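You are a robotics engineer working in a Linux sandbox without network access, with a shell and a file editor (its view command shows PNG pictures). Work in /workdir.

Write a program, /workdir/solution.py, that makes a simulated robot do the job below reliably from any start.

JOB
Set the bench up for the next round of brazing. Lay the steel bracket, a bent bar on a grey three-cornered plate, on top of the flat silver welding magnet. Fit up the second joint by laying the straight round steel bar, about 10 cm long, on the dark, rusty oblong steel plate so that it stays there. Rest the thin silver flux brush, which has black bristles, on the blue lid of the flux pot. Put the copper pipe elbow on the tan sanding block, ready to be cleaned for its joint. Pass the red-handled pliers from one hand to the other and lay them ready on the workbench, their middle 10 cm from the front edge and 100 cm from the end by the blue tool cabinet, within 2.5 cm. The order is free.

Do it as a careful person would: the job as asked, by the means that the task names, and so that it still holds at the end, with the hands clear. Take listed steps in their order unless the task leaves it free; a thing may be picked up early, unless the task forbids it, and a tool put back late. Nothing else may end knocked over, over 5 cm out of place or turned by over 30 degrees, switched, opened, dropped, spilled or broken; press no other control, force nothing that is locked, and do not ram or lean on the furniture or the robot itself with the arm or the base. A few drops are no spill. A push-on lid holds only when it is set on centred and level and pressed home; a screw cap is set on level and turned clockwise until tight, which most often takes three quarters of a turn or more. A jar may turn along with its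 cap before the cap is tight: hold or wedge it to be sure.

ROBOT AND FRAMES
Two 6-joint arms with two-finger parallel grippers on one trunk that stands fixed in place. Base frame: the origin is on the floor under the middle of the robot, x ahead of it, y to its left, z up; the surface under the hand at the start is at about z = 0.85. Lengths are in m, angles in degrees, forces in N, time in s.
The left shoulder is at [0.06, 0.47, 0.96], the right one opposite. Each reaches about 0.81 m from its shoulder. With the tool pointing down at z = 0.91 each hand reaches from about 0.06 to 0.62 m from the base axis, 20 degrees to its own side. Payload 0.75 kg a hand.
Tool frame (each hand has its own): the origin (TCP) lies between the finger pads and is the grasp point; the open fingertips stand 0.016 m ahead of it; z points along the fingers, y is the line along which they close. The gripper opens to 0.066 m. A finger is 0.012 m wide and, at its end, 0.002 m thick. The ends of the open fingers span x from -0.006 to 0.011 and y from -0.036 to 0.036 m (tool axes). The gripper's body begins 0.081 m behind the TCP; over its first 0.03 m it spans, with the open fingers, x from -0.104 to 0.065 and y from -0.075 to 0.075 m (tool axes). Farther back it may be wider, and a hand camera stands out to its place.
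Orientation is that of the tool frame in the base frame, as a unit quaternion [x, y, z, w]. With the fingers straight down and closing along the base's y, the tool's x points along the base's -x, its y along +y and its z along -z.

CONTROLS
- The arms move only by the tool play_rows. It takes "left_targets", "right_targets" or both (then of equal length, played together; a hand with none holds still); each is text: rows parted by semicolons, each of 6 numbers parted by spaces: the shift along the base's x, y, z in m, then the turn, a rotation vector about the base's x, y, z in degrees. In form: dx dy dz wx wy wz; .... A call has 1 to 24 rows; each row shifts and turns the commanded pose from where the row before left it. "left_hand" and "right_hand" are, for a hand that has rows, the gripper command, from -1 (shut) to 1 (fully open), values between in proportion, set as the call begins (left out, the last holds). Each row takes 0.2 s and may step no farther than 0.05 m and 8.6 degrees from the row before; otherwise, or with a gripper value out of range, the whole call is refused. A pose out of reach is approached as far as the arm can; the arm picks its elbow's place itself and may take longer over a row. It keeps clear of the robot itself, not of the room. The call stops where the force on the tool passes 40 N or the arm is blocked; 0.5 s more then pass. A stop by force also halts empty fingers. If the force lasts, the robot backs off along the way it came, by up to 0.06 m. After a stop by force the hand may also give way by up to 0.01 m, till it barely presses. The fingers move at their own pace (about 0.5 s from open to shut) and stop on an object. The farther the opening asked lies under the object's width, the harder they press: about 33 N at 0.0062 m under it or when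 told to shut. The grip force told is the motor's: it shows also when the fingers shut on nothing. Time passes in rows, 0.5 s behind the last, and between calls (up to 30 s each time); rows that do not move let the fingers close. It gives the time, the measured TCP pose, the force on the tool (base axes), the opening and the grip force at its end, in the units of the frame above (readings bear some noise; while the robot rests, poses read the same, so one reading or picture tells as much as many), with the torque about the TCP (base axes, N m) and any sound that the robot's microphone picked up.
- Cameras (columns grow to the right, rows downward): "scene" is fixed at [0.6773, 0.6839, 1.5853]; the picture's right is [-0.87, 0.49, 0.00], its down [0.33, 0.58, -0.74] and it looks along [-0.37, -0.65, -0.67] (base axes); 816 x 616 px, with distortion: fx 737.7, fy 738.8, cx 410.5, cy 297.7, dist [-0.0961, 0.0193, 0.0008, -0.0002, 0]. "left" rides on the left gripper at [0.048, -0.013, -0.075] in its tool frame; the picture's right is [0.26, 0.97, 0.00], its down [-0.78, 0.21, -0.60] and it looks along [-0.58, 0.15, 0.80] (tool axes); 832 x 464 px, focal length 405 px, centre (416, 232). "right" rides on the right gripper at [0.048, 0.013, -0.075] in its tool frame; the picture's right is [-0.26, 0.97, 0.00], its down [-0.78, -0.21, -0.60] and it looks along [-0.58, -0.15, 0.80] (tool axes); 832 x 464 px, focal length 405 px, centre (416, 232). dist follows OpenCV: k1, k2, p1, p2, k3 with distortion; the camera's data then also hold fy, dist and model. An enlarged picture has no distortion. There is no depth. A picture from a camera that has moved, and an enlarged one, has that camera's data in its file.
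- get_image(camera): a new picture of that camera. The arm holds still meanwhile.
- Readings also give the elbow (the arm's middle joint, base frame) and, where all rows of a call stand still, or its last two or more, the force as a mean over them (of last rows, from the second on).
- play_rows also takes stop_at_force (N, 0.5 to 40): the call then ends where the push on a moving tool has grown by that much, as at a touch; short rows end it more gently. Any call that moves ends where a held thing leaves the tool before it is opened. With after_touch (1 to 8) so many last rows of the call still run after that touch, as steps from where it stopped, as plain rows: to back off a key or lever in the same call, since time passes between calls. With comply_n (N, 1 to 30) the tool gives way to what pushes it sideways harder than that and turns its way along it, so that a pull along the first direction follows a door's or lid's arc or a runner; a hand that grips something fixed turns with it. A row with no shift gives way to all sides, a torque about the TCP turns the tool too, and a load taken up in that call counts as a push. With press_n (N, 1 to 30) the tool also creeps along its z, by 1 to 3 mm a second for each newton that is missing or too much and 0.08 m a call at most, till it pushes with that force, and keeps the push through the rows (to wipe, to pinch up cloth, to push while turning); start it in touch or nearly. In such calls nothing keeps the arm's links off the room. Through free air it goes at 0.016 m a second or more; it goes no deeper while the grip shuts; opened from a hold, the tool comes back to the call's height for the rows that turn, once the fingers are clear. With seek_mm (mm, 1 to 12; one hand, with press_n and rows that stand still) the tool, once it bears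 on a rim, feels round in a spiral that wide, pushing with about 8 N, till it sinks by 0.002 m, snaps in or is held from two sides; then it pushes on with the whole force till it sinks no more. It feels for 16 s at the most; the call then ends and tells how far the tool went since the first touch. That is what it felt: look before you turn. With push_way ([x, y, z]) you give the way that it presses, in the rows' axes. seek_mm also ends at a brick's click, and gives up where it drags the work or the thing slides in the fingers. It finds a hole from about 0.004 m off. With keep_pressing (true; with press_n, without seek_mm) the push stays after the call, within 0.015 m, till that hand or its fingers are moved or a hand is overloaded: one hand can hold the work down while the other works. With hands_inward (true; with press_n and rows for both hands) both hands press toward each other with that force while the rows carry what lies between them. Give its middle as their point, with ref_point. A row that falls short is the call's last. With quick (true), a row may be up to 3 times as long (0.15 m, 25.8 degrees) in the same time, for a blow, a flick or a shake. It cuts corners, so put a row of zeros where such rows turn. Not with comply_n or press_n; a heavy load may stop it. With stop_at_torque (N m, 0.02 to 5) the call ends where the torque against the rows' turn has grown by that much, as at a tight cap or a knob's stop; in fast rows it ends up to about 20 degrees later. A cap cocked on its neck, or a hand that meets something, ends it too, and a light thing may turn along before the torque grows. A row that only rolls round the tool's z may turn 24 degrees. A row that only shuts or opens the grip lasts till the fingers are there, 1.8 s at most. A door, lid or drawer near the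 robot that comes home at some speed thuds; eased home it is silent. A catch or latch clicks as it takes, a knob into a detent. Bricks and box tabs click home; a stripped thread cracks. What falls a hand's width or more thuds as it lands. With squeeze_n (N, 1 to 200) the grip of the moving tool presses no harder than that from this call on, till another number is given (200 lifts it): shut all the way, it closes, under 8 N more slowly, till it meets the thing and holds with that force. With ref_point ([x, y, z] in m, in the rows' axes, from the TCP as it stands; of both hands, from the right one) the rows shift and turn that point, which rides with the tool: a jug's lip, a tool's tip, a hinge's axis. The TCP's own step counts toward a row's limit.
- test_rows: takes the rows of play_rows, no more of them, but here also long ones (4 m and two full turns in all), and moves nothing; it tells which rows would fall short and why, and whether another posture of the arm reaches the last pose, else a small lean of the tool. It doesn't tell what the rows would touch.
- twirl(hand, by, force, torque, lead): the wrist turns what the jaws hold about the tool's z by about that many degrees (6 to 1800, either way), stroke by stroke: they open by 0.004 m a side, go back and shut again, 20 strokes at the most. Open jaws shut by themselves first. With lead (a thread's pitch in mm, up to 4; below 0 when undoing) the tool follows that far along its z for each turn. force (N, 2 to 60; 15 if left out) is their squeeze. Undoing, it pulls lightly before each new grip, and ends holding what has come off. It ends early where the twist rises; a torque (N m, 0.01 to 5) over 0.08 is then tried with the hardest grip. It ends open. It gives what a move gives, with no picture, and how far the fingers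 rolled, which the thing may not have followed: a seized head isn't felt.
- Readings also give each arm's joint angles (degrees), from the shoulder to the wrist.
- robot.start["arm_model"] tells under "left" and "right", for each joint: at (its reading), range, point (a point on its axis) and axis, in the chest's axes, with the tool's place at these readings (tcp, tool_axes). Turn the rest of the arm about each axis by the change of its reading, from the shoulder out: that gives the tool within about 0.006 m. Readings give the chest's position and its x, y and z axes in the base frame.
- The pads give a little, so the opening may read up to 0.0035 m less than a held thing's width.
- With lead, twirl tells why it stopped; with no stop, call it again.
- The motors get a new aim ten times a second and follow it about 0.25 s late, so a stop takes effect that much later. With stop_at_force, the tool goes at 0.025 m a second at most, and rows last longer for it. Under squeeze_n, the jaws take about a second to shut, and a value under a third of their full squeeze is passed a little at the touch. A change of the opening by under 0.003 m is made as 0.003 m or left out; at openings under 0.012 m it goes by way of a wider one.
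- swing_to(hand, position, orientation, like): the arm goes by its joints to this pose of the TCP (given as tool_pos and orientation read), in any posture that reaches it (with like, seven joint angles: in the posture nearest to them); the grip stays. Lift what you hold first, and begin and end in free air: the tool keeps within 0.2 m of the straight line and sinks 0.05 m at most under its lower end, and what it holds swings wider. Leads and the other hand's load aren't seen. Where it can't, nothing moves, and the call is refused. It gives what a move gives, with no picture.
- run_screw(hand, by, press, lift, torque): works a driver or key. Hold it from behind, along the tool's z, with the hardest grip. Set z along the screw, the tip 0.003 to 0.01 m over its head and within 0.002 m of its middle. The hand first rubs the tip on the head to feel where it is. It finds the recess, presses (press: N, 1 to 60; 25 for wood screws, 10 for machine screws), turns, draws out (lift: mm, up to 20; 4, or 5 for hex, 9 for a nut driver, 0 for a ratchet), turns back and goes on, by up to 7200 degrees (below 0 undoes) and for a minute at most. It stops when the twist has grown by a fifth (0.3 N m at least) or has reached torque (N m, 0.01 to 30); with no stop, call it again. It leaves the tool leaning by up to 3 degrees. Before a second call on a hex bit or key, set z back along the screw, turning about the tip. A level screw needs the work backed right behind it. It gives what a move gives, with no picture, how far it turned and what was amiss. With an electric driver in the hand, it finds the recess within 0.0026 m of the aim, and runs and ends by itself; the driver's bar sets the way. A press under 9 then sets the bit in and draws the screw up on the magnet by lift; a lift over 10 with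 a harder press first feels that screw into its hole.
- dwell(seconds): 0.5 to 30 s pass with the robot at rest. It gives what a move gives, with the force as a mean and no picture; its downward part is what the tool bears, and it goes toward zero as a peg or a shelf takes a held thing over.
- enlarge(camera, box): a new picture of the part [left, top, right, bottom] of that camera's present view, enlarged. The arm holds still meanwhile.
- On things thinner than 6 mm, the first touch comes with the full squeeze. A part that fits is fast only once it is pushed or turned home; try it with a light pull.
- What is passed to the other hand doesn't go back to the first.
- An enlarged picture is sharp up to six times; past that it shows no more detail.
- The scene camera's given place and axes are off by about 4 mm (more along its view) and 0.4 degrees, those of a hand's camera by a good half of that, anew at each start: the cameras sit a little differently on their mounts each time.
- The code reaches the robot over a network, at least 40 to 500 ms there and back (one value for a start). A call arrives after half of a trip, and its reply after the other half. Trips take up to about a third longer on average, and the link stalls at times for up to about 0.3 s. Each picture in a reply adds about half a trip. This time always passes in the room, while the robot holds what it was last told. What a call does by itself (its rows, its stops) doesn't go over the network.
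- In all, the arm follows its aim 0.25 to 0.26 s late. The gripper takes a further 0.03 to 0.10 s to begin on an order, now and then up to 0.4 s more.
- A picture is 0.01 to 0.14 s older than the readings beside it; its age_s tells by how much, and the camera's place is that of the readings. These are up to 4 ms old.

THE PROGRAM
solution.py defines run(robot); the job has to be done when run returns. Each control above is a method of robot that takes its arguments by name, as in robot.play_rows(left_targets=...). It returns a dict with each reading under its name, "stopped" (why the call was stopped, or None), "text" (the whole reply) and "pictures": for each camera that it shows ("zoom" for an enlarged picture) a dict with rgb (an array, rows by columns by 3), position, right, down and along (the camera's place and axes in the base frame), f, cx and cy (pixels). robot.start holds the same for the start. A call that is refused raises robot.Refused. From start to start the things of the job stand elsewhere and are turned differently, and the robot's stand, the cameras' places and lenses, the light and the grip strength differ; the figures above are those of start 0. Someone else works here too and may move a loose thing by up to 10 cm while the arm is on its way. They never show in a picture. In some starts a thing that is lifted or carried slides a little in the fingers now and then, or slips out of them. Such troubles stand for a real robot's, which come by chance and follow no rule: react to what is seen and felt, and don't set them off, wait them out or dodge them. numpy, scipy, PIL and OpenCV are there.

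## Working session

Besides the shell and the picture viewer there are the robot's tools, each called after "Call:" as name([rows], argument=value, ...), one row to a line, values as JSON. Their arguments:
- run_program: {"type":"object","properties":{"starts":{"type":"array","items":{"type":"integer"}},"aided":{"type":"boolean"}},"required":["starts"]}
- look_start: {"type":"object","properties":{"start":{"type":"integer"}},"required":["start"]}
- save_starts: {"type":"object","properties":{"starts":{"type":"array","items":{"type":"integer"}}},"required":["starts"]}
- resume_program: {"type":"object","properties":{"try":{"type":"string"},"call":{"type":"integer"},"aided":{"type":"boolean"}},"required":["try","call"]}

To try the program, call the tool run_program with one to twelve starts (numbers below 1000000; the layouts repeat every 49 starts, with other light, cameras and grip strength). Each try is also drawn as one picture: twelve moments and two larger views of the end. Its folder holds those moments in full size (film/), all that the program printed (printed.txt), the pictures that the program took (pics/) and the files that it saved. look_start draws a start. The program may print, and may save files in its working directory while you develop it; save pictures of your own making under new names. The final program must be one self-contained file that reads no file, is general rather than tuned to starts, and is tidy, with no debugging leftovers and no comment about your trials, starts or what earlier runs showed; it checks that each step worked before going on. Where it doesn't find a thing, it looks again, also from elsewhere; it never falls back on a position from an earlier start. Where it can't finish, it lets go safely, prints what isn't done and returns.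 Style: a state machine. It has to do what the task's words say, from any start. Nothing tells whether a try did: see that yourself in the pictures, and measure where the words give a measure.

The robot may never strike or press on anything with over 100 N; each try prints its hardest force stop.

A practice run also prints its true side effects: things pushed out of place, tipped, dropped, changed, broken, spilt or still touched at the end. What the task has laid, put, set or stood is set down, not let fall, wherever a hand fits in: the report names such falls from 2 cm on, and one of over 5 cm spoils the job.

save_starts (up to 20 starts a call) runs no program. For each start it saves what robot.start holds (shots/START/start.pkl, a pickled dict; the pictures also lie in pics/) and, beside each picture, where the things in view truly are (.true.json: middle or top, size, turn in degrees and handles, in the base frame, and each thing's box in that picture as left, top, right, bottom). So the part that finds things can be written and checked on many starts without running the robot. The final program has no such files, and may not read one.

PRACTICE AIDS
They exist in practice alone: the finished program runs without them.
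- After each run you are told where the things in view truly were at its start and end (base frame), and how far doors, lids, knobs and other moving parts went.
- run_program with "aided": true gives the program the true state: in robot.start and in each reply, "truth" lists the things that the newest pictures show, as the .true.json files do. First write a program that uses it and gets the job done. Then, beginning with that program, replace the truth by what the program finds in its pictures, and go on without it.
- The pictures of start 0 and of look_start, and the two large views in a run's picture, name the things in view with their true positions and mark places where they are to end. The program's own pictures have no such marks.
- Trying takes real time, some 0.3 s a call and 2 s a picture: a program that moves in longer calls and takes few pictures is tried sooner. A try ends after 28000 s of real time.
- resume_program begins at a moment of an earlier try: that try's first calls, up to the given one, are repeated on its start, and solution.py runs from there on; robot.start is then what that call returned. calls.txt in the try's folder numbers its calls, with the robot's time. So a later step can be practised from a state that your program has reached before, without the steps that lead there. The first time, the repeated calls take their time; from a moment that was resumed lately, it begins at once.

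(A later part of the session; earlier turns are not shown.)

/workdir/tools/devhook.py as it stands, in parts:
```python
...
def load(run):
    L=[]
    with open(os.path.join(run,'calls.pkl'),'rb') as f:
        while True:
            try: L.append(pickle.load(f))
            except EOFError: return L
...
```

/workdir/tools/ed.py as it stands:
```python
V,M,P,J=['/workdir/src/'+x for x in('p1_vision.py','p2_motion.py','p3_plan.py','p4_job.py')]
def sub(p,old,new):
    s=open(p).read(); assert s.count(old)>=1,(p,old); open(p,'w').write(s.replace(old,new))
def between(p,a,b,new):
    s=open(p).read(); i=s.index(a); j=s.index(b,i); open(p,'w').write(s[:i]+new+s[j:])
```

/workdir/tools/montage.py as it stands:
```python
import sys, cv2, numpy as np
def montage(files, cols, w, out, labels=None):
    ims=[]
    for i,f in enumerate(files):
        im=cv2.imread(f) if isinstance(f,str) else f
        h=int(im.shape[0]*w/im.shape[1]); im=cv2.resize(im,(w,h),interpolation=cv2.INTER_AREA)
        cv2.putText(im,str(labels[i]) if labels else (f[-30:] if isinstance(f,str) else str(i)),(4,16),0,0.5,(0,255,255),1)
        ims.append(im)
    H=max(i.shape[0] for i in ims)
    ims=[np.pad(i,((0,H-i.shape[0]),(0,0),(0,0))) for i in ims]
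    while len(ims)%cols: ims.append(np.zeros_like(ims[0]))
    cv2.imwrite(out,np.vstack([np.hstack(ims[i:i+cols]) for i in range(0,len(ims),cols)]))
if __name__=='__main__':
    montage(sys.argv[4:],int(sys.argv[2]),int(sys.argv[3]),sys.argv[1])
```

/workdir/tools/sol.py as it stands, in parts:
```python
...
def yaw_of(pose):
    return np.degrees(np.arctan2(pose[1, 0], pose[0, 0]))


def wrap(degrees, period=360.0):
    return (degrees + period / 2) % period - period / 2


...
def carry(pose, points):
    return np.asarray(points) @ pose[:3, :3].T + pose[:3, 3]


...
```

View /tmp/m.png

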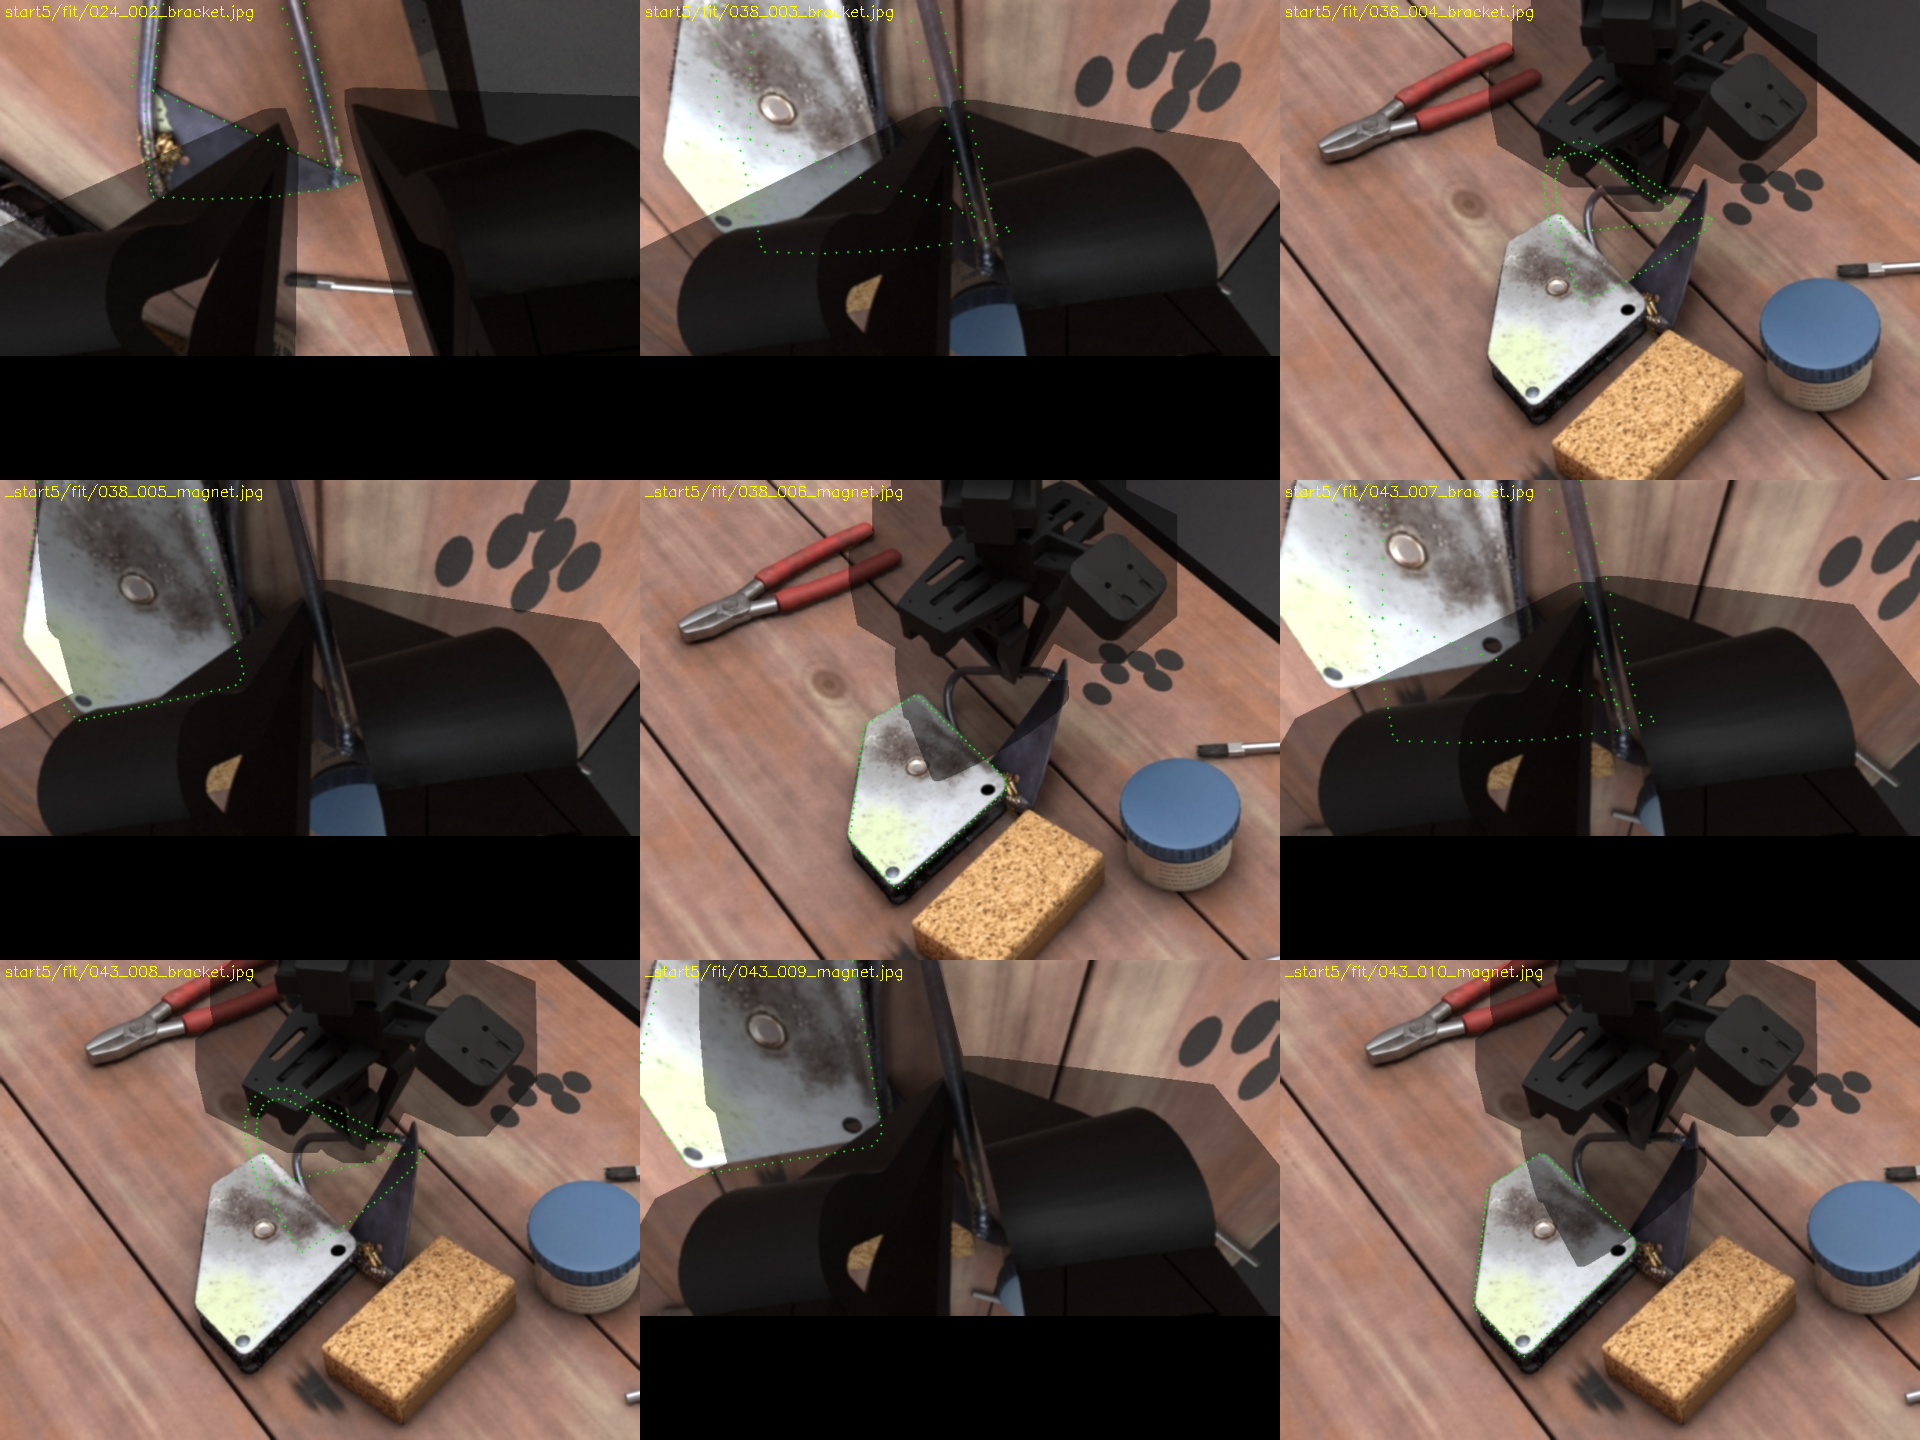

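```bash
cd /workdir && cat > tools/loads.py <<'E'
"""loads.py runs...: true pose of the load against the assumed one, at each view with a load"""
import sys,pickle,numpy as np; sys.path.insert(0,'/workdir/tools')
from devhook import load
import sol
NAMES={'bracket':'brazed steel bracket','round bar':None}
def views(run):
    with open(run+'/views.pkl','rb') as f:
        while True:
            try: yield pickle.load(f)
            except EOFError: return
KEY={'bracket':'bracket','round bar':'bar','flux brush':'brush','copper elbow':'elbow','pliers':'pliers'}
for run in sys.argv[1:]:
    L=load(run); last=None
    for v in views(run):
        if not v['load']: continue
        name,side,hold,pose=v['load']; r=L[v['n']][2]
        T=[t for t in r.get('truth',[]) if KEY[name] in t['name'] and 'centre' in t and 'offcut' not in t['name']]
        if not T or (last and v['n']-last<3): continue
        last=v['n']; t=T[0]; p=pose@np.linalg.inv(hold)
        sh=[s for s in sol.SUPPORTS if s.name==name][0]
        d=(np.array(t['centre'])-sol.carry(p,[0,0,sh.top/2]))@p[:3,:3]*1000
        tilt=np.degrees(np.arctan2(-hold[2,0],-hold[2,2]))
        print(run[5:],v['n'],name,side[0],'grip(%.0f,%.0f) t%.0f'%(hold[0,3]*1e3,hold[1,3]*1e3,tilt),'F%.0f w%.1f'%(r[side+'_grasp_force'],r[side+'_width']*1e3),'tilt',t['tilt'],'dyaw %.0f'%sol.wrap(t['yaw']-sol.yaw_of(p),180),'d',d.round(0))
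E
python3 tools/loads.py runs/011_start{2,3,4,5,6,7,8,12} | sort -k3,3 -s | cut -c1-130 | head -100
```

```text
Traceback (most recent call last):
  File "/workdir/tools/loads.py", line 23, in <module>
    print(run[5:],v['n'],name,side[0],'grip(%.0f,%.0f) t%.0f'%(hold[0,3]*1e3,hold[1,3]*1e3,tilt),'F%.0f w%.1f'%(r[side+'_grasp_force'],r[side+'_width']*1e3),'tilt',t['tilt'],'dyaw %.0f'%sol.wrap(t['yaw']-sol.yaw_of(p),180),'d',d.round(0))
                                                                                                                ~^^^^^^^^^^^^^^^^^^^^^
KeyError: 'right_grasp_force'
```

```bash
cd /workdir && python3 - <<'E'
import sys; sys.path.insert(0,'tools')
from ed import *
sub('/workdir/tools/loads.py',"name,side,hold,pose=v['load']; r=L[v['n']][2]","name,side,hold,pose=v['load']; r={}\n        for c in L[:v['n']+1]:\n            if isinstance(c[2],dict): r.update(c[2])")
E
python3 tools/loads.py runs/011_start{2,3,4,5,6,7,8,12} | sort -k3,3 -s | cut -c1-130 | head -100
```

```text
011_start2 36 bracket r grip(-0,-29) t12 F33 w5.3 tilt 0 dyaw 0 d [ 1.  2. -4.]
011_start3 60 bracket r grip(2,-28) t0 F21 w5.5 tilt 31 dyaw 4 d [ -1.  -7. -16.]
011_start4 34 bracket r grip(2,-28) t0 F24 w5.4 tilt 29 dyaw 2 d [ -6.  -7. -17.]
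011_start5 37 bracket r grip(2,-28) t0 F20 w5.9 tilt 55 dyaw 9 d [-14. -15. -25.]
011_start5 42 bracket r grip(2,-28) t0 F20 w5.6 tilt 58 dyaw 7 d [-15. -13. -19.]
011_start5 87 bracket r grip(4,-28) t12 F20 w5.6 tilt 63 dyaw 12 d [ -8. -15. -24.]
011_start5 92 bracket r grip(4,-28) t12 F20 w5.6 tilt 94 dyaw 20 d [-13. -32. -18.]
011_start6 37 bracket r grip(27,34) t42 F33 w5.7 tilt 1 dyaw 2 d [-0. -6. -0.]
011_start7 124 bracket r grip(2,-28) t0 F33 w5.3 tilt 16 dyaw 3 d [  1. -12.  -9.]
011_start8 36 bracket r grip(8,-26) t24 F28 w5.5 tilt 24 dyaw 3 d [  0.  -4. -15.]
011_start12 34 bracket r grip(2,-28) t0 F32 w5.2 tilt 0 dyaw 2 d [ 5.  2. -5.]
011_start2 441 copper elbow l grip(12,17) t12 F33 w23.8 tilt 0 dyaw -7 d [-3. -0.  6.]
011_start3 174 copper elbow l grip(-20,-12) t34 F21 w23.4 tilt 0 dyaw 0 d [-5.  1. -3.]
011_start4 109 copper elbow l grip(12,20) t34 F24 w23.4 tilt 3 dyaw -1 d [-1.  6. -2.]
011_start5 225 copper elbow l grip(-17,-12) t12 F20 w23.6 tilt 2 dyaw 4 d [ 2.  4. -3.]
011_start6 110 copper elbow l grip(12,21) t42 F34 w23.9 tilt 1 dyaw -11 d [-5.  4. -1.]
011_start7 211 copper elbow l grip(12,17) t12 F33 w23.6 tilt 1 dyaw -7 d [-3.  3. -2.]
011_start8 312 copper elbow l grip(12,20) t34 F28 w23.5 tilt 1 dyaw -3 d [-3.  2.  0.]
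011_start12 132 copper elbow l grip(-20,-12) t34 F32 w23.2 tilt 1 dyaw -1 d [ 9. -0. -3.]
011_start12 167 copper elbow r grip(12,21) t42 F32 w23.6 tilt 0 dyaw -5 d [-4.  4.  0.]
011_start2 582 flux brush l grip(-2,0) t0 F33 w5.7 tilt 33 dyaw 0 d [-2. -0.  7.]
011_start3 277 flux brush r grip(-2,0) t0 F21 w5.9 tilt 1 dyaw 0 d [2. 0. 3.]
011_start4 209 flux brush r grip(1,-0) t12 F24 w5.8 tilt 12 dyaw -1 d [ 3. -8. -0.]
011_start5 726 flux brush l grip(-2,0) t0 F20 w5.9 tilt 21 dyaw -0 d [-2.  3. -4.]
011_start6 218 flux brush l grip(-9,0) t24 F33 w5.7 tilt 4 dyaw 0 d [-7. -3.  0.]
011_start7 387 flux brush l grip(-2,-0) t0 F33 w5.6 tilt 14 dyaw 1 d [ 0.  6. -3.]
011_start8 439 flux brush l grip(1,0) t-12 F28 w5.9 tilt 17 dyaw -0 d [0. 0. 1.]
011_start12 262 flux brush r grip(5,-0) t24 F32 w5.6 tilt 17 dyaw 0 d [ 9.  5. -1.]
011_start2 506 pliers r grip(50,0) t-12 F33 w22.4 tilt 5 dyaw 3 d [-2. -8. -7.]
011_start2 516 pliers l grip(-47,0) t-34 F31 w52.6 tilt 14 dyaw 3 d [ -4.  -2. -14.]
011_start3 227 pliers r grip(50,0) t-12 F21 w22.6 tilt 4 dyaw 2 d [ -6. -10.   1.]
011_start3 239 pliers l grip(-51,0) t42 F21 w54.5 tilt 19 dyaw 2 d [ -7.  -5. -15.]
011_start4 162 pliers r grip(50,0) t-12 F24 w22.3 tilt 7 dyaw 2 d [-10.  -6.  -6.]
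011_start4 174 pliers l grip(-51,0) t42 F24 w54.4 tilt 1 dyaw 1 d [-12.  -5.  -1.]
011_start5 274 pliers r grip(50,0) t-12 F19 w22.9 tilt 18 dyaw 1 d [ -1.  -5. -20.]
011_start5 316 pliers r grip(50,0) t-12 F20 w22.9 tilt 19 dyaw 3 d [  1.  -7. -20.]
011_start5 358 pliers r grip(50,0) t-12 F20 w22.9 tilt 18 dyaw 1 d [ -2.  -6. -19.]
011_start5 401 pliers r grip(50,0) t-12 F20 w22.6 tilt 19 dyaw 3 d [  1.  -7. -20.]
011_start5 472 pliers r grip(50,0) t-12 F20 w22.9 tilt 19 dyaw 1 d [ -1.  -6. -21.]
011_start5 515 pliers r grip(50,0) t-12 F20 w22.9 tilt 19 dyaw 1 d [ -1.  -6. -20.]
011_start5 557 pliers r grip(50,0) t-12 F20 w22.9 tilt 18 dyaw 0 d [ -1.  -5. -20.]
011_start5 599 pliers r grip(50,0) t-12 F20 w22.6 tilt 18 dyaw 2 d [  0.  -6. -20.]
011_start5 642 pliers r grip(50,0) t-12 F20 w22.9 tilt 18 dyaw -0 d [ -4.  -5. -21.]
011_start5 687 pliers r grip(50,0) t-12 F20 w22.6 tilt 19 dyaw 2 d [  0.  -7. -20.]
011_start6 172 pliers r grip(-51,0) t42 F33 w54.7 tilt 2 dyaw -2 d [ 1. -3. -2.]
011_start6 182 pliers l grip(50,0) t-12 F33 w22.4 tilt 3 dyaw 2 d [-2. -4. -0.]
011_start7 264 pliers r grip(50,0) t-12 F32 w22.6 tilt 18 dyaw 3 d [ -2. -18. -16.]
011_start7 342 pliers r grip(50,0) t-12 F33 w22.3 tilt 2 dyaw 4 d [ -3. -19.  -1.]
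011_start7 352 pliers l grip(-51,0) t42 F33 w54.2 tilt 8 dyaw 3 d [-3. -9.  2.]
011_start8 374 pliers r grip(-29,0) t-24 F28 w52.5 tilt 2 dyaw -3 d [-4. -9. -3.]
011_start8 385 pliers l grip(53,0) t-34 F28 w22.6 tilt 16 dyaw 2 d [ -1. -10. -13.]
011_start12 217 pliers r grip(-29,0) t-24 F32 w52.8 tilt 1 dyaw -0 d [-9. -9. -5.]
011_start12 227 pliers l grip(57,-0) t42 F32 w23.2 tilt 15 dyaw 0 d [ -7.  -8. -15.]
011_start3 96 round bar l grip(-0,0) t0 F20 w4.9 tilt 6 dyaw -0 d [-2. -3. -0.]
011_start4 71 round bar l grip(-0,0) t0 F24 w5.0 tilt 4 dyaw -1 d [ 1.  5. -0.]
011_start5 193 round bar l grip(0,-0) t0 F20 w5.0 tilt 8 dyaw 0 d [-1. -3. -4.]
011_start6 73 round bar l grip(0,-0) t0 F33 w4.9 tilt 10 dyaw -0 d [7. 3. 1.]
011_start7 159 round bar l grip(-0,0) t0 F33 w4.7 tilt 16 dyaw 1 d [-6. 11. -5.]
011_start12 96 round bar l grip(-0,0) t0 F32 w4.8 tilt 82 dyaw 1 d [-6. -5. -1.]
```

```bash
cd /workdir && ls runs/011_start5/pics | head -70 | tr '\n' ' '; python3 - <<'E'
import sys,cv2,numpy as np; sys.path.insert(0,'tools')
from devhook import load
L=load('runs/011_start5')
ims=[]
for n in (21,38,93,117,149):
    name,k,r=L[n]
    p=list(r['pictures'].values())[0]['rgb']; 
    im=(255*(p/255.)**.7).astype(np.uint8)[...,::-1]
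    cv2.imwrite('/tmp/b%d.png'%n,im); print(n,name,p.shape)
E
python3 tools/montage.py /tmp/m.png 2 900 /tmp/b21.png /tmp/b93.png /tmp/b117.png /tmp/b149.png
```

```text
000_left.json 000_left.png 000_right.json 000_right.png 000_scene.json 000_scene.png 006_scene.json 006_scene.png 007_zoom.json 007_zoom.png 008_zoom.json 008_zoom.png 009_zoom.json 009_zoom.png 010_zoom.json 010_zoom.png 011_zoom.json 011_zoom.png 012_zoom.json 012_zoom.png 013_zoom.json 013_zoom.png 014_zoom.json 014_zoom.png 017_left.json 017_left.png 019_right.json 019_right.png 024_right.json 024_right.png 028_right.json 028_right.png 044_right.json 044_right.png 045_zoom.json 045_zoom.png 050_right.json 050_right.png 051_zoom.json 051_zoom.png 070_scene.json 070_scene.png 071_zoom.json 071_zoom.png 072_zoom.json 072_zoom.png 073_scene.json 073_scene.png 074_zoom.json 074_zoom.png 075_zoom.json 075_zoom.png 076_zoom.json 076_zoom.png 077_zoom.json 077_zoom.png 078_zoom.json 078_zoom.png 079_zoom.json 079_zoom.png 080_zoom.json 080_zoom.png 081_zoom.json 081_zoom.png 085_right.json 085_right.png 089_right.json 089_right.png 102_right.json 102_right.png 21 get_image (464, 832, 3)
38 enlarge (612, 816, 3)
93 enlarge (612, 816, 3)
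117 get_image (464, 832, 3)
149 get_image (464, 832, 3)
```

View /tmp/m.png

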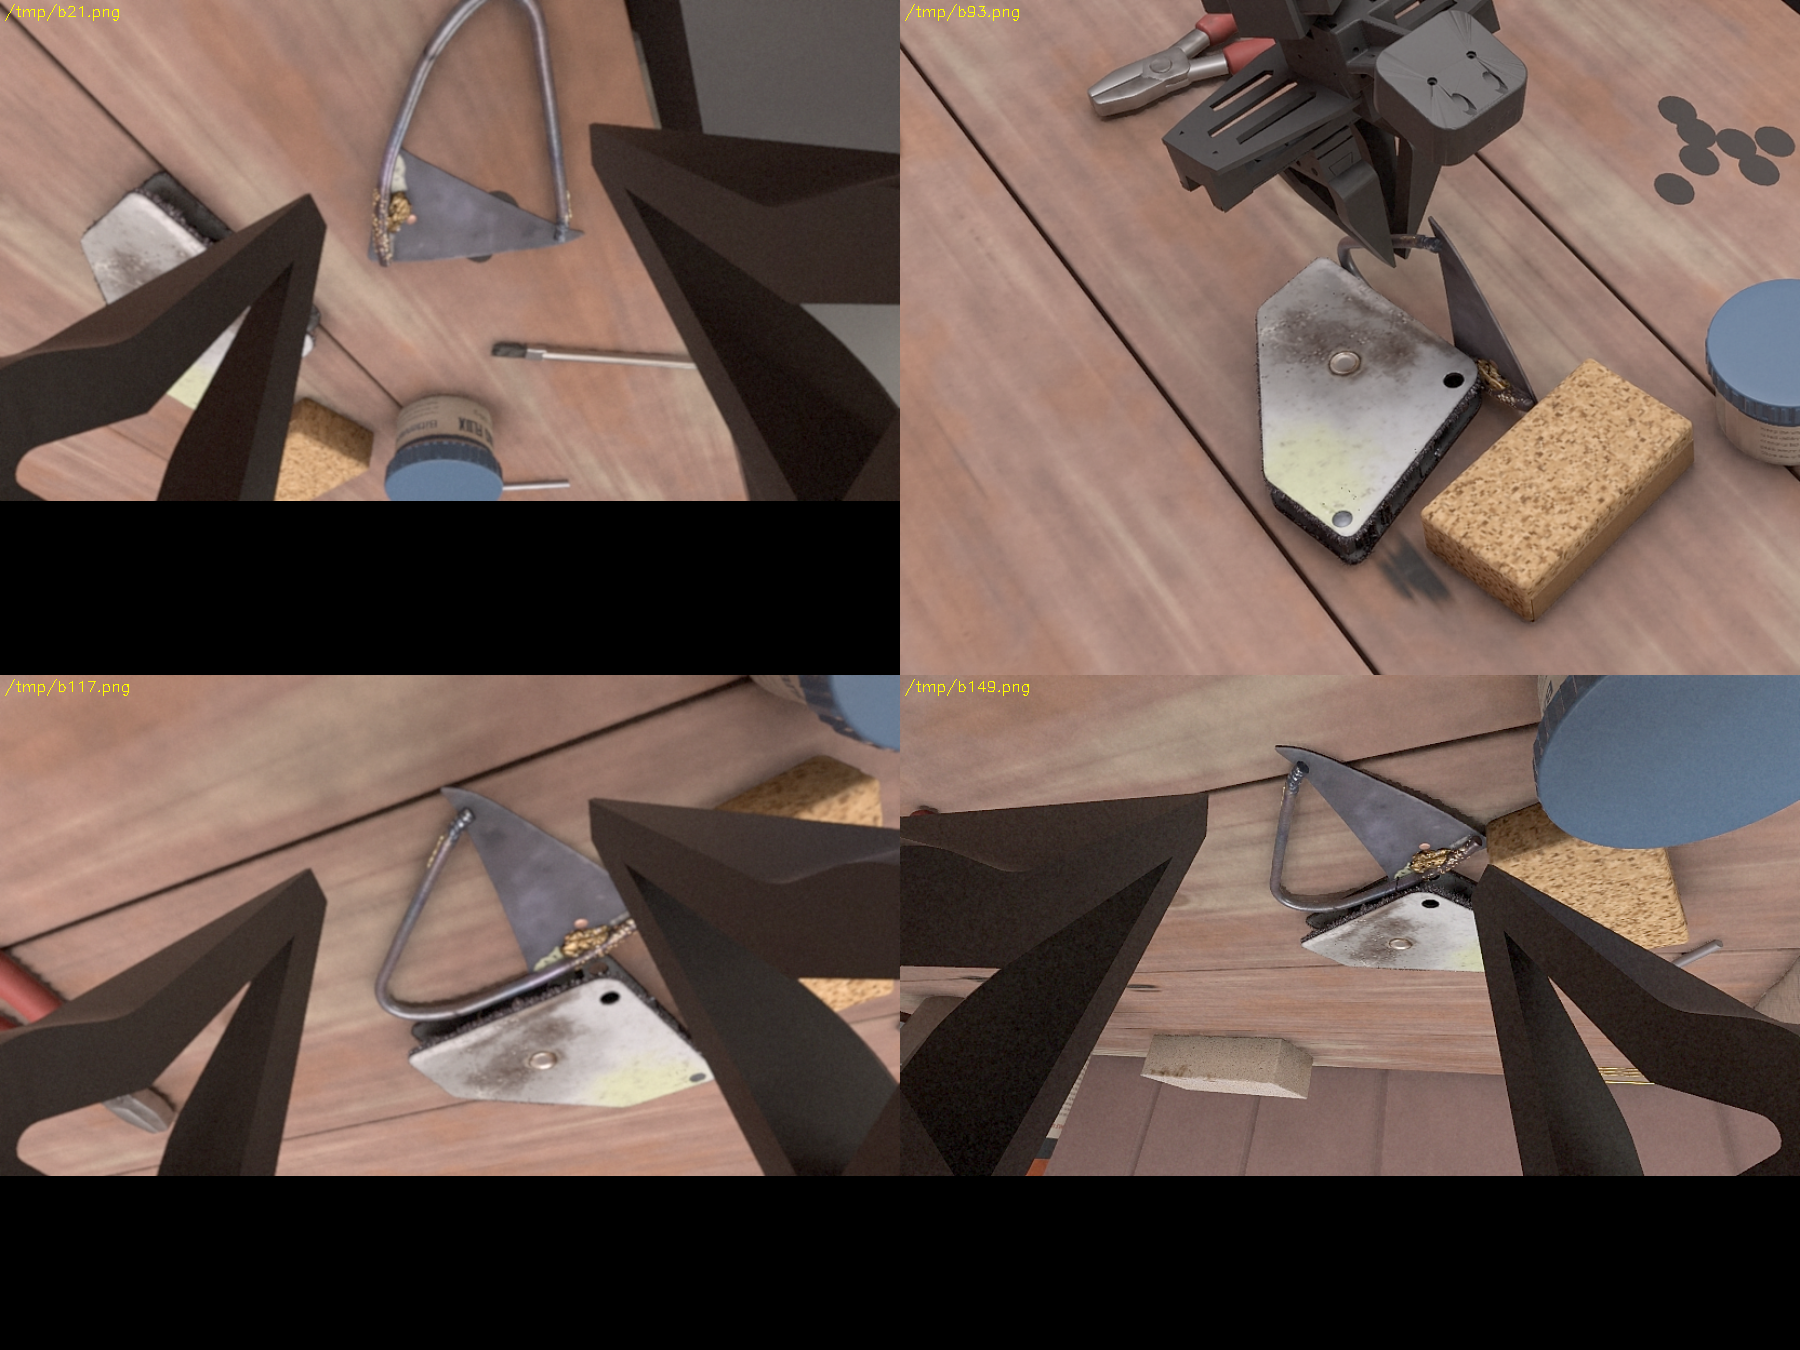

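```bash
cd /workdir && cat tools/calls.py; grep -n "touch\|MISHAP" runs/011_start2/log.txt | head -24 | cut -c1-150; grep -n "touch\|MISHAP" runs/011_start8/log.txt | head -12 | cut -c1-150
```

```text
import sys; sys.path.insert(0,'/workdir/tools')
from sol import *
from devhook import load
def show(run,a,b):
    L=load(run); R=dict(L[0][2]); cal=Calibration(np.zeros(3)+[0,0,2]); arms={h:Arm(None,h,R,cal) for h in('left','right')}
    cmd={h:arms[h].reading for h in arms}
    for i,(n,k,r) in enumerate(L[1:],1):
        if n=='swing_to' and not isinstance(r,str):
            R.update(r); cmd[k['hand']]=frame(k['position'],Rotation.from_quat(k['orientation']).as_matrix())
        if n!='play_rows' or isinstance(r,str):
            if a<=i<=b: print(i,n,r if isinstance(r,str) else k.get('camera'))
            continue
        h='left' if 'left_targets' in k else 'right'; rows=np.array([[float(x) for x in row.split()] for row in k[h+'_targets'].split(';')])
        p0=arms[h].reading; R.update(r); A=arms[h]
        for row in rows: cmd[h]=nudged(cmd[h],np.r_[row[:3],np.radians(row[3:])])
        if r['stopped']: cmd[h]=A.reading
        if a<=i<=b:
            f=lambda v,n=1:' '.join('%.*f'%(n,x) for x in v); pc=Posture(A.shoulder,cmd[h])
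            print(i,h[0],'n%d'%len(rows),'ask',f(rows.sum(0)[:3]*1000,0),'got',f((A.reading-p0)[:3,3]*1000),'z%.1f'%((A.reading[2,3]-.85)*1000),'lag',f((cmd[h]-A.reading)[:3,3]*1000,0),'ql',f(pc.angles-A.posture.angles),'F',f(r[h+'_contact_force'],0),'sp %.3f/%.3f'%(A.posture.span,pc.span),'w%.1f'%(A.width*1000),(r['stopped'] or '')[:90])
if __name__=='__main__':
    for i in range(2,len(sys.argv),2): show(sys.argv[1],int(sys.argv[i]),int(sys.argv[i+1]))
39:30|  touch r off 0.4 0.4 2.8 / 0.3 0.1 -0.2 F [8.0, 4.5, 17.1] calls 7
50:42|  touch r off 2.7 0.3 2.8 / 0.2 -0.3 0.3 F [3.2, 4.3, 11.7] calls 5
77:74|  touch l off 1.5 -0.6 -6.4 / 0.2 -0.1 -0.1 F [-0.9, 0.2, 29.9] calls 9
78:75| !! MISHAP the left arm stopped: stopped in row 1 (left hand): the force on the tool passed its limit at 40 N (the readings are from after the s
96:104|  touch l off 0.8 1.5 -6.4 / 0.3 -0.1 -0.3 F [-3.2, 1.4, 34.6] calls 9
97:105| !! MISHAP the left arm stopped: stopped in row 1 (left hand): the force on the tool passed its limit at 40 N (the readings are from after the 
115:134|  touch l off -0.6 0.5 -6.4 / 0.0 0.2 0.2 F [-3.1, 1.9, 29.1] calls 9
116:135| !! MISHAP the left arm stopped: stopped in row 1 (left hand): the force on the tool passed its limit at 40 N (the readings are from after the
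134:164|  touch l off -0.5 -0.5 -6.5 / -0.2 -0.1 -0.2 F [-6.4, 1.3, 34.6] calls 9
135:165| !! MISHAP the left arm stopped: stopped in row 1 (left hand): the force on the tool passed its limit at 45 N (the readings are from after the
153:194|  touch l off -0.4 0.7 -6.6 / 0.0 -0.2 -0.4 F [-5.5, -2.5, 35.4] calls 9
154:195| !! MISHAP the left arm stopped: stopped in row 1 (left hand): the force on the tool passed its limit at 42 N (the readings are from after the
172:224|  touch l off -0.0 -0.1 -6.6 / -0.1 -0.3 0.6 F [-4.0, -3.1, 34.8] calls 9
173:225| !! MISHAP the left arm stopped: stopped in row 1 (left hand): the force on the tool passed its limit at 44 N (the readings are from after the
192:254|  touch l off 0.8 -1.3 -6.7 / -0.2 -0.3 0.2 F [-10.8, 0.4, 32.5] calls 9
193:255| !! MISHAP the left arm stopped: stopped in row 1 (left hand): the force on the tool passed its limit at 40 N (the readings are from after the
211:284|  touch l off 1.2 -0.8 -6.8 / 0.1 -0.2 0.0 F [3.4, -3.1, 28.5] calls 9
212:285| !! MISHAP the left arm stopped: stopped in row 1 (left hand): the force on the tool passed its limit at 40 N (the readings are from after the
230:314|  touch l off -0.8 -2.1 -6.5 / -0.4 0.1 1.0 F [-7.4, 1.0, 35.9] calls 9
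231:315| !! MISHAP the left arm stopped: stopped in row 1 (left hand): the force on the tool passed its limit at 48 N (the readings are from after the
250:344|  touch l off -1.1 -0.6 -6.6 / -0.2 -0.1 0.4 F [-6.2, 0.8, 36.7] calls 9
251:345| !! MISHAP the left arm stopped: stopped in row 1 (left hand): the force on the tool passed its limit at 44 N (the readings are from after the
270:374|  touch l off 1.1 -0.3 -6.4 / 0.2 0.2 -0.2 F [1.1, 2.5, 30.1] calls 9
271:375| !! MISHAP the left arm stopped: stopped in row 1 (left hand): the force on the tool passed its limit at 40 N (the readings are from after the
37:30|  touch r off -1.2 -0.6 -0.2 / 0.2 0.3 -0.3 F [3.9, -2.1, 16.3] calls 6
48:43|  touch r off 1.0 -0.5 2.0 / 0.0 0.6 -0.2 F [11.2, 6.0, 10.4] calls 6
76:65|  touch l off -0.4 0.6 0.3 / -0.4 -0.3 -0.0 F [1.0, 3.9, 34.3] calls 6
77:66| !! MISHAP the left arm stopped: stopped in row 1 (left hand): the force on the tool passed its limit at 43 N (the readings are from after the s
97:94|  touch l off -0.6 -0.2 0.3 / -0.1 -0.3 0.3 F [0.1, 1.1, 29.2] calls 6
98:95| !! MISHAP the left arm stopped: stopped in row 1 (left hand): the force on the tool passed its limit at 44 N (the readings are from after the s
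115:114|  touch l off -0.5 -0.9 0.2 / -0.1 -0.0 0.2 F [-1.1, 0.8, 33.3] calls 7
116:115| !! MISHAP the left arm stopped: stopped in row 1 (left hand): the force on the tool passed its limit at 40 N (the readings are from after the
133:133|  touch l off 0.8 -0.3 0.1 / -0.3 -0.6 0.5 F [-3.0, 4.7, 34.8] calls 6
134:134| !! MISHAP the left arm stopped: stopped in row 1 (left hand): the force on the tool passed its limit at 57 N (the readings are from after the
151:152|  touch l off 1.0 0.4 0.2 / -0.0 -0.3 -0.2 F [-3.1, 4.7, 29.3] calls 6
152:153| !! MISHAP the left arm stopped: stopped in row 1 (left hand): the force on the tool passed its limit at 46 N (the readings are from after the
```

```bash
cd /workdir && python3 tools/calls.py runs/011_start2 64 75 | cut -c1-170; python3 tools/calls.py runs/011_start8 58 66 | cut -c1-170; python3 tools/calls.py runs/011_start5 24 32 120 126 183 188 | cut -c1-170; sed -n 66,77p runs/011_start2/log.txt | cut -c1-150
```

```text
64 l n3 ask 41 3 -53 got 41.8 1.2 -51.3 z57.2 lag -0 2 -1 ql 0.7 -0.0 0.2 -0.1 -0.2 1.0 F -1 -1 8 sp 0.242/0.241 w26.0 
65 get_image left
66 l n4 ask -1 0 -15 got -1.7 2.2 -14.9 z42.3 lag 1 0 -1 ql 0.3 0.4 -0.1 -0.1 -0.1 0.6 F 1 -2 8 sp 0.230/0.231 w26.0 
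67 l n4 ask 0 -3 -12 got 0.9 -2.8 -12.2 z30.1 lag 0 0 -1 ql 0.2 0.1 0.1 -0.2 -0.2 0.4 F 1 1 8 sp 0.226/0.226 w26.0 
68 l n1 ask -0 0 -6 got 0.1 -0.3 -5.9 z24.2 lag -0 1 -0 ql 0.3 0.0 0.1 -0.2 -0.1 0.5 F 1 1 8 sp 0.223/0.223 w26.0 
69 l n2 ask 0 1 -2 got 0.9 0.7 -1.5 z22.7 lag -1 1 -1 ql 0.4 0.0 0.2 -0.2 -0.1 0.4 F 0 -1 9 sp 0.223/0.222 w26.0 
70 l n2 ask -0 -1 -2 got 0.0 -0.1 -2.2 z20.5 lag -1 0 -1 ql 0.1 -0.0 0.2 -0.2 -0.1 0.4 F 1 2 9 sp 0.222/0.221 w26.0 
71 l n1 ask -0 0 -2 got -0.3 -0.2 -2.0 z18.5 lag -1 0 -1 ql 0.2 0.0 0.1 -0.2 -0.1 0.5 F 0 -0 8 sp 0.220/0.220 w26.0 
72 l n1 ask -0 0 -2 got 0.6 -0.2 -1.4 z17.1 lag -1 1 -1 ql 0.2 0.0 0.3 -0.2 -0.2 0.4 F 1 0 8 sp 0.220/0.219 w26.0 
73 l n1 ask -0 0 -2 got 0.0 0.1 -1.0 z16.1 lag -1 0 -2 ql 0.2 0.3 0.3 -0.2 -0.4 0.4 F 2 -1 18 sp 0.219/0.218 w25.7 
74 l n1 ask 0 0 -2 got 0.1 0.1 -0.1 z16.0 lag -1 0 -4 ql 0.2 0.6 0.5 -0.2 -0.9 0.4 F -1 0 30 sp 0.219/0.217 w25.7 
75 l n3 ask 0 0 0 got -0.3 -1.5 0.2 z16.2 lag 0 0 0 ql 0.0 0.0 0.0 0.0 0.0 0.0 F -2 -3 3 sp 0.219/0.219 w9.6 stopped in row 1 (left hand): the force on the tool passed it
58 l n4 ask 2 47 -61 got 4.9 44.0 -56.7 z50.1 lag 0 1 -1 ql 0.0 -0.0 0.2 0.3 -0.2 -0.3 F 0 -1 7 sp 0.291/0.290 w26.0 
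59 get_image left
60 l n4 ask 0 0 -14 got 1.3 0.7 -12.7 z37.4 lag -1 1 -2 ql 0.1 -0.1 0.5 -0.3 -0.6 0.5 F 0 1 8 sp 0.286/0.284 w26.0 
61 l n4 ask -1 0 -13 got -0.8 -0.1 -12.5 z24.9 lag -1 1 -2 ql 0.0 0.2 0.3 0.0 -0.4 0.1 F 1 -2 8 sp 0.279/0.277 w26.0 
62 l n1 ask -0 0 -6 got -0.8 0.5 -6.2 z18.7 lag 0 0 -2 ql 0.0 0.3 0.2 -0.0 -0.6 0.2 F 1 -1 8 sp 0.276/0.275 w26.0 
63 l n1 ask -0 0 -2 got 0.2 0.2 -2.2 z16.5 lag -0 0 -2 ql -0.0 0.3 0.1 0.0 -0.4 0.2 F 1 1 11 sp 0.274/0.274 w26.0 
64 l n1 ask 0 0 -2 got 0.2 0.1 -0.1 z16.4 lag -0 0 -4 ql -0.0 0.6 0.3 0.0 -0.8 0.1 F 2 -2 26 sp 0.274/0.273 w26.0 
65 l n2 ask -1 -1 -2 got 0.5 -0.2 0.3 z16.7 lag -2 -1 -6 ql -0.4 1.0 0.4 -0.1 -1.1 0.2 F 1 4 34 sp 0.274/0.272 w27.2 
66 l n3 ask 0 0 0 got -2.9 0.8 0.0 z16.7 lag 0 0 0 ql 0.0 0.0 0.0 0.0 0.0 0.0 F 3 -2 6 sp 0.274/0.274 w24.3 stopped in row 1 (left hand): the force on the tool passed its
24 get_image right
25 r n5 ask -2 -5 -20 got -1.2 -1.7 -17.0 z33.1 lag 0 1 2 ql -0.1 -0.2 -0.0 0.3 -0.2 -0.1 F -2 -2 5 sp 0.439/0.439 w24.2 
26 r n2 ask 4 8 7 got 2.0 4.2 3.0 z36.1 lag 2 4 5 ql 0.0 -0.3 -0.7 -0.1 -0.1 0.2 F -7 -11 0 sp 0.441/0.444 w24.2 
27 r n5 ask -4 -7 -18 got -1.8 -3.5 -13.0 z23.1 lag 0 1 1 ql 0.0 -0.1 0.1 -0.1 -0.3 0.0 F 1 2 6 sp 0.437/0.436 w24.2 
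28 r n1 ask 0 -0 -6 got 0.1 0.4 -6.0 z17.1 lag 0 0 1 ql 0.0 -0.2 0.2 -0.1 -0.4 0.0 F 1 1 6 sp 0.435/0.435 w24.2 
29 r n1 ask -0 0 -2 got 0.2 -0.3 -0.6 z16.5 lag -0 1 -1 ql 0.1 -0.1 0.2 -0.1 -0.6 0.0 F -0 0 13 sp 0.435/0.434 w24.2 
30 r n1 ask 0 -0 -2 got 0.0 0.0 0.0 z16.5 lag 0 1 -3 ql 0.1 0.1 0.4 -0.1 -0.9 0.0 F 1 0 16 sp 0.435/0.434 w24.5 
31 r n3 ask 0 0 0 got -3.4 1.5 0.0 z16.5 lag 3 -1 -3 ql -0.3 0.3 0.1 -0.4 -0.5 0.1 F -0 4 18 sp 0.434/0.434 w5.6 
32 r n8 ask -1 6 59 got -0.1 -0.8 33.0 z49.5 lag 2 6 23 ql -0.0 -2.5 -0.9 0.2 0.2 -0.4 F 1 1 -11 sp 0.444/0.447 w5.6 
120 get_image right
121 r n4 ask -0 0 -13 got 0.2 0.6 -11.7 z37.4 lag 1 1 3 ql -0.1 -0.2 -0.1 0.6 -0.0 -0.3 F 2 1 6 sp 0.559/0.560 w23.9 
122 r n4 ask -0 -0 -13 got -1.1 -0.1 -14.4 z23.0 lag 1 1 4 ql -0.1 -0.3 -0.2 0.3 0.0 -0.0 F -1 -1 4 sp 0.557/0.557 w23.9 
123 r n1 ask 0 0 -5 got -0.2 0.1 -4.6 z18.4 lag 2 1 4 ql -0.1 -0.4 -0.0 0.3 -0.2 -0.2 F -2 -1 5 sp 0.557/0.557 w23.9 
124 r n1 ask 0 0 -2 got 0.3 0.2 -0.3 z18.1 lag 1 1 2 ql -0.0 -0.3 0.0 0.1 -0.3 -0.1 F 1 0 6 sp 0.557/0.557 w23.6 
125 r n1 ask 0 0 -2 got 0.3 -0.1 0.0 z18.1 lag 1 1 1 ql -0.1 -0.2 0.2 0.3 -0.6 -0.3 F -2 -2 8 sp 0.557/0.556 w24.2 
126 r n3 ask 0 0 0 got 0.1 -0.5 -0.1 z18.0 lag 1 1 1 ql 0.1 -0.2 0.2 0.1 -0.6 -0.1 F -6 -6 8 sp 0.557/0.556 w5.6 
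183 get_image left
184 l n5 ask -4 4 -20 got -0.1 0.6 -16.5 z30.1 lag 1 0 1 ql 0.1 -0.3 0.4 -0.0 -0.7 0.1 F 0 -2 6 sp 0.452/0.451 w25.7 
185 l n3 ask 0 -0 -11 got 1.1 0.4 -10.6 z19.5 lag -0 -1 0 ql -0.1 -0.2 0.3 0.0 -0.4 0.0 F 2 -0 6 sp 0.448/0.447 w25.7 
186 l n1 ask -0 0 -6 got -0.5 -0.1 -4.2 z15.3 lag 0 -1 -2 ql -0.1 -0.0 0.3 0.0 -0.7 -0.0 F 1 1 12 sp 0.447/0.445 w25.4 
187 l n1 ask -0 -0 -2 got 0.1 -0.1 0.0 z15.3 lag -0 -1 -4 ql -0.1 0.2 0.5 0.0 -1.0 -0.1 F 2 -0 15 sp 0.447/0.445 w25.1 
188 l n3 ask 0 0 0 got -0.7 -2.4 -0.1 z15.2 lag 0 2 -3 ql 0.1 0.2 0.3 0.2 -0.5 0.1 F 3 -4 15 sp 0.446/0.445 w5.0 
62|  reg doubt 1.6 h 178 area 329 share 0.94 sd 1.3 2.9 2.6
62|  learn l True moved 2.6 0.3 -0.4 / 0.1 0.0 -0.1  left 0.2 -0.2 -0.3
62|   again round bar c0.79 s1.00 d3.7
62|   again round bar c0.79 s1.00 d3.7
62|   search round bar c0.79 s1.00 m0.49 (247.7 425.5 0.0 y-0)
62|  follow round bar moved 3.8 (247.8 425.5 0.0 y-0)
62| == pick t=115 cpu=43
65|  reg doubt 1.1 h 125 area 136 share 0.94 sd 1.3 3.0 2.2
65|  learn l True moved 0.6 0.1 -0.2 / -0.0 -0.1 0.0  left 0.1 0.2 -0.6
65|   again round bar c0.78 s0.71 d0.5
65|  follow round bar moved 0.5 (247.3 425.5 0.0 y-0)
74|  touch l off 1.5 -0.6 -6.4 / 0.2 -0.1 -0.1 F [-0.9, 0.2, 29.9] calls 9
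```

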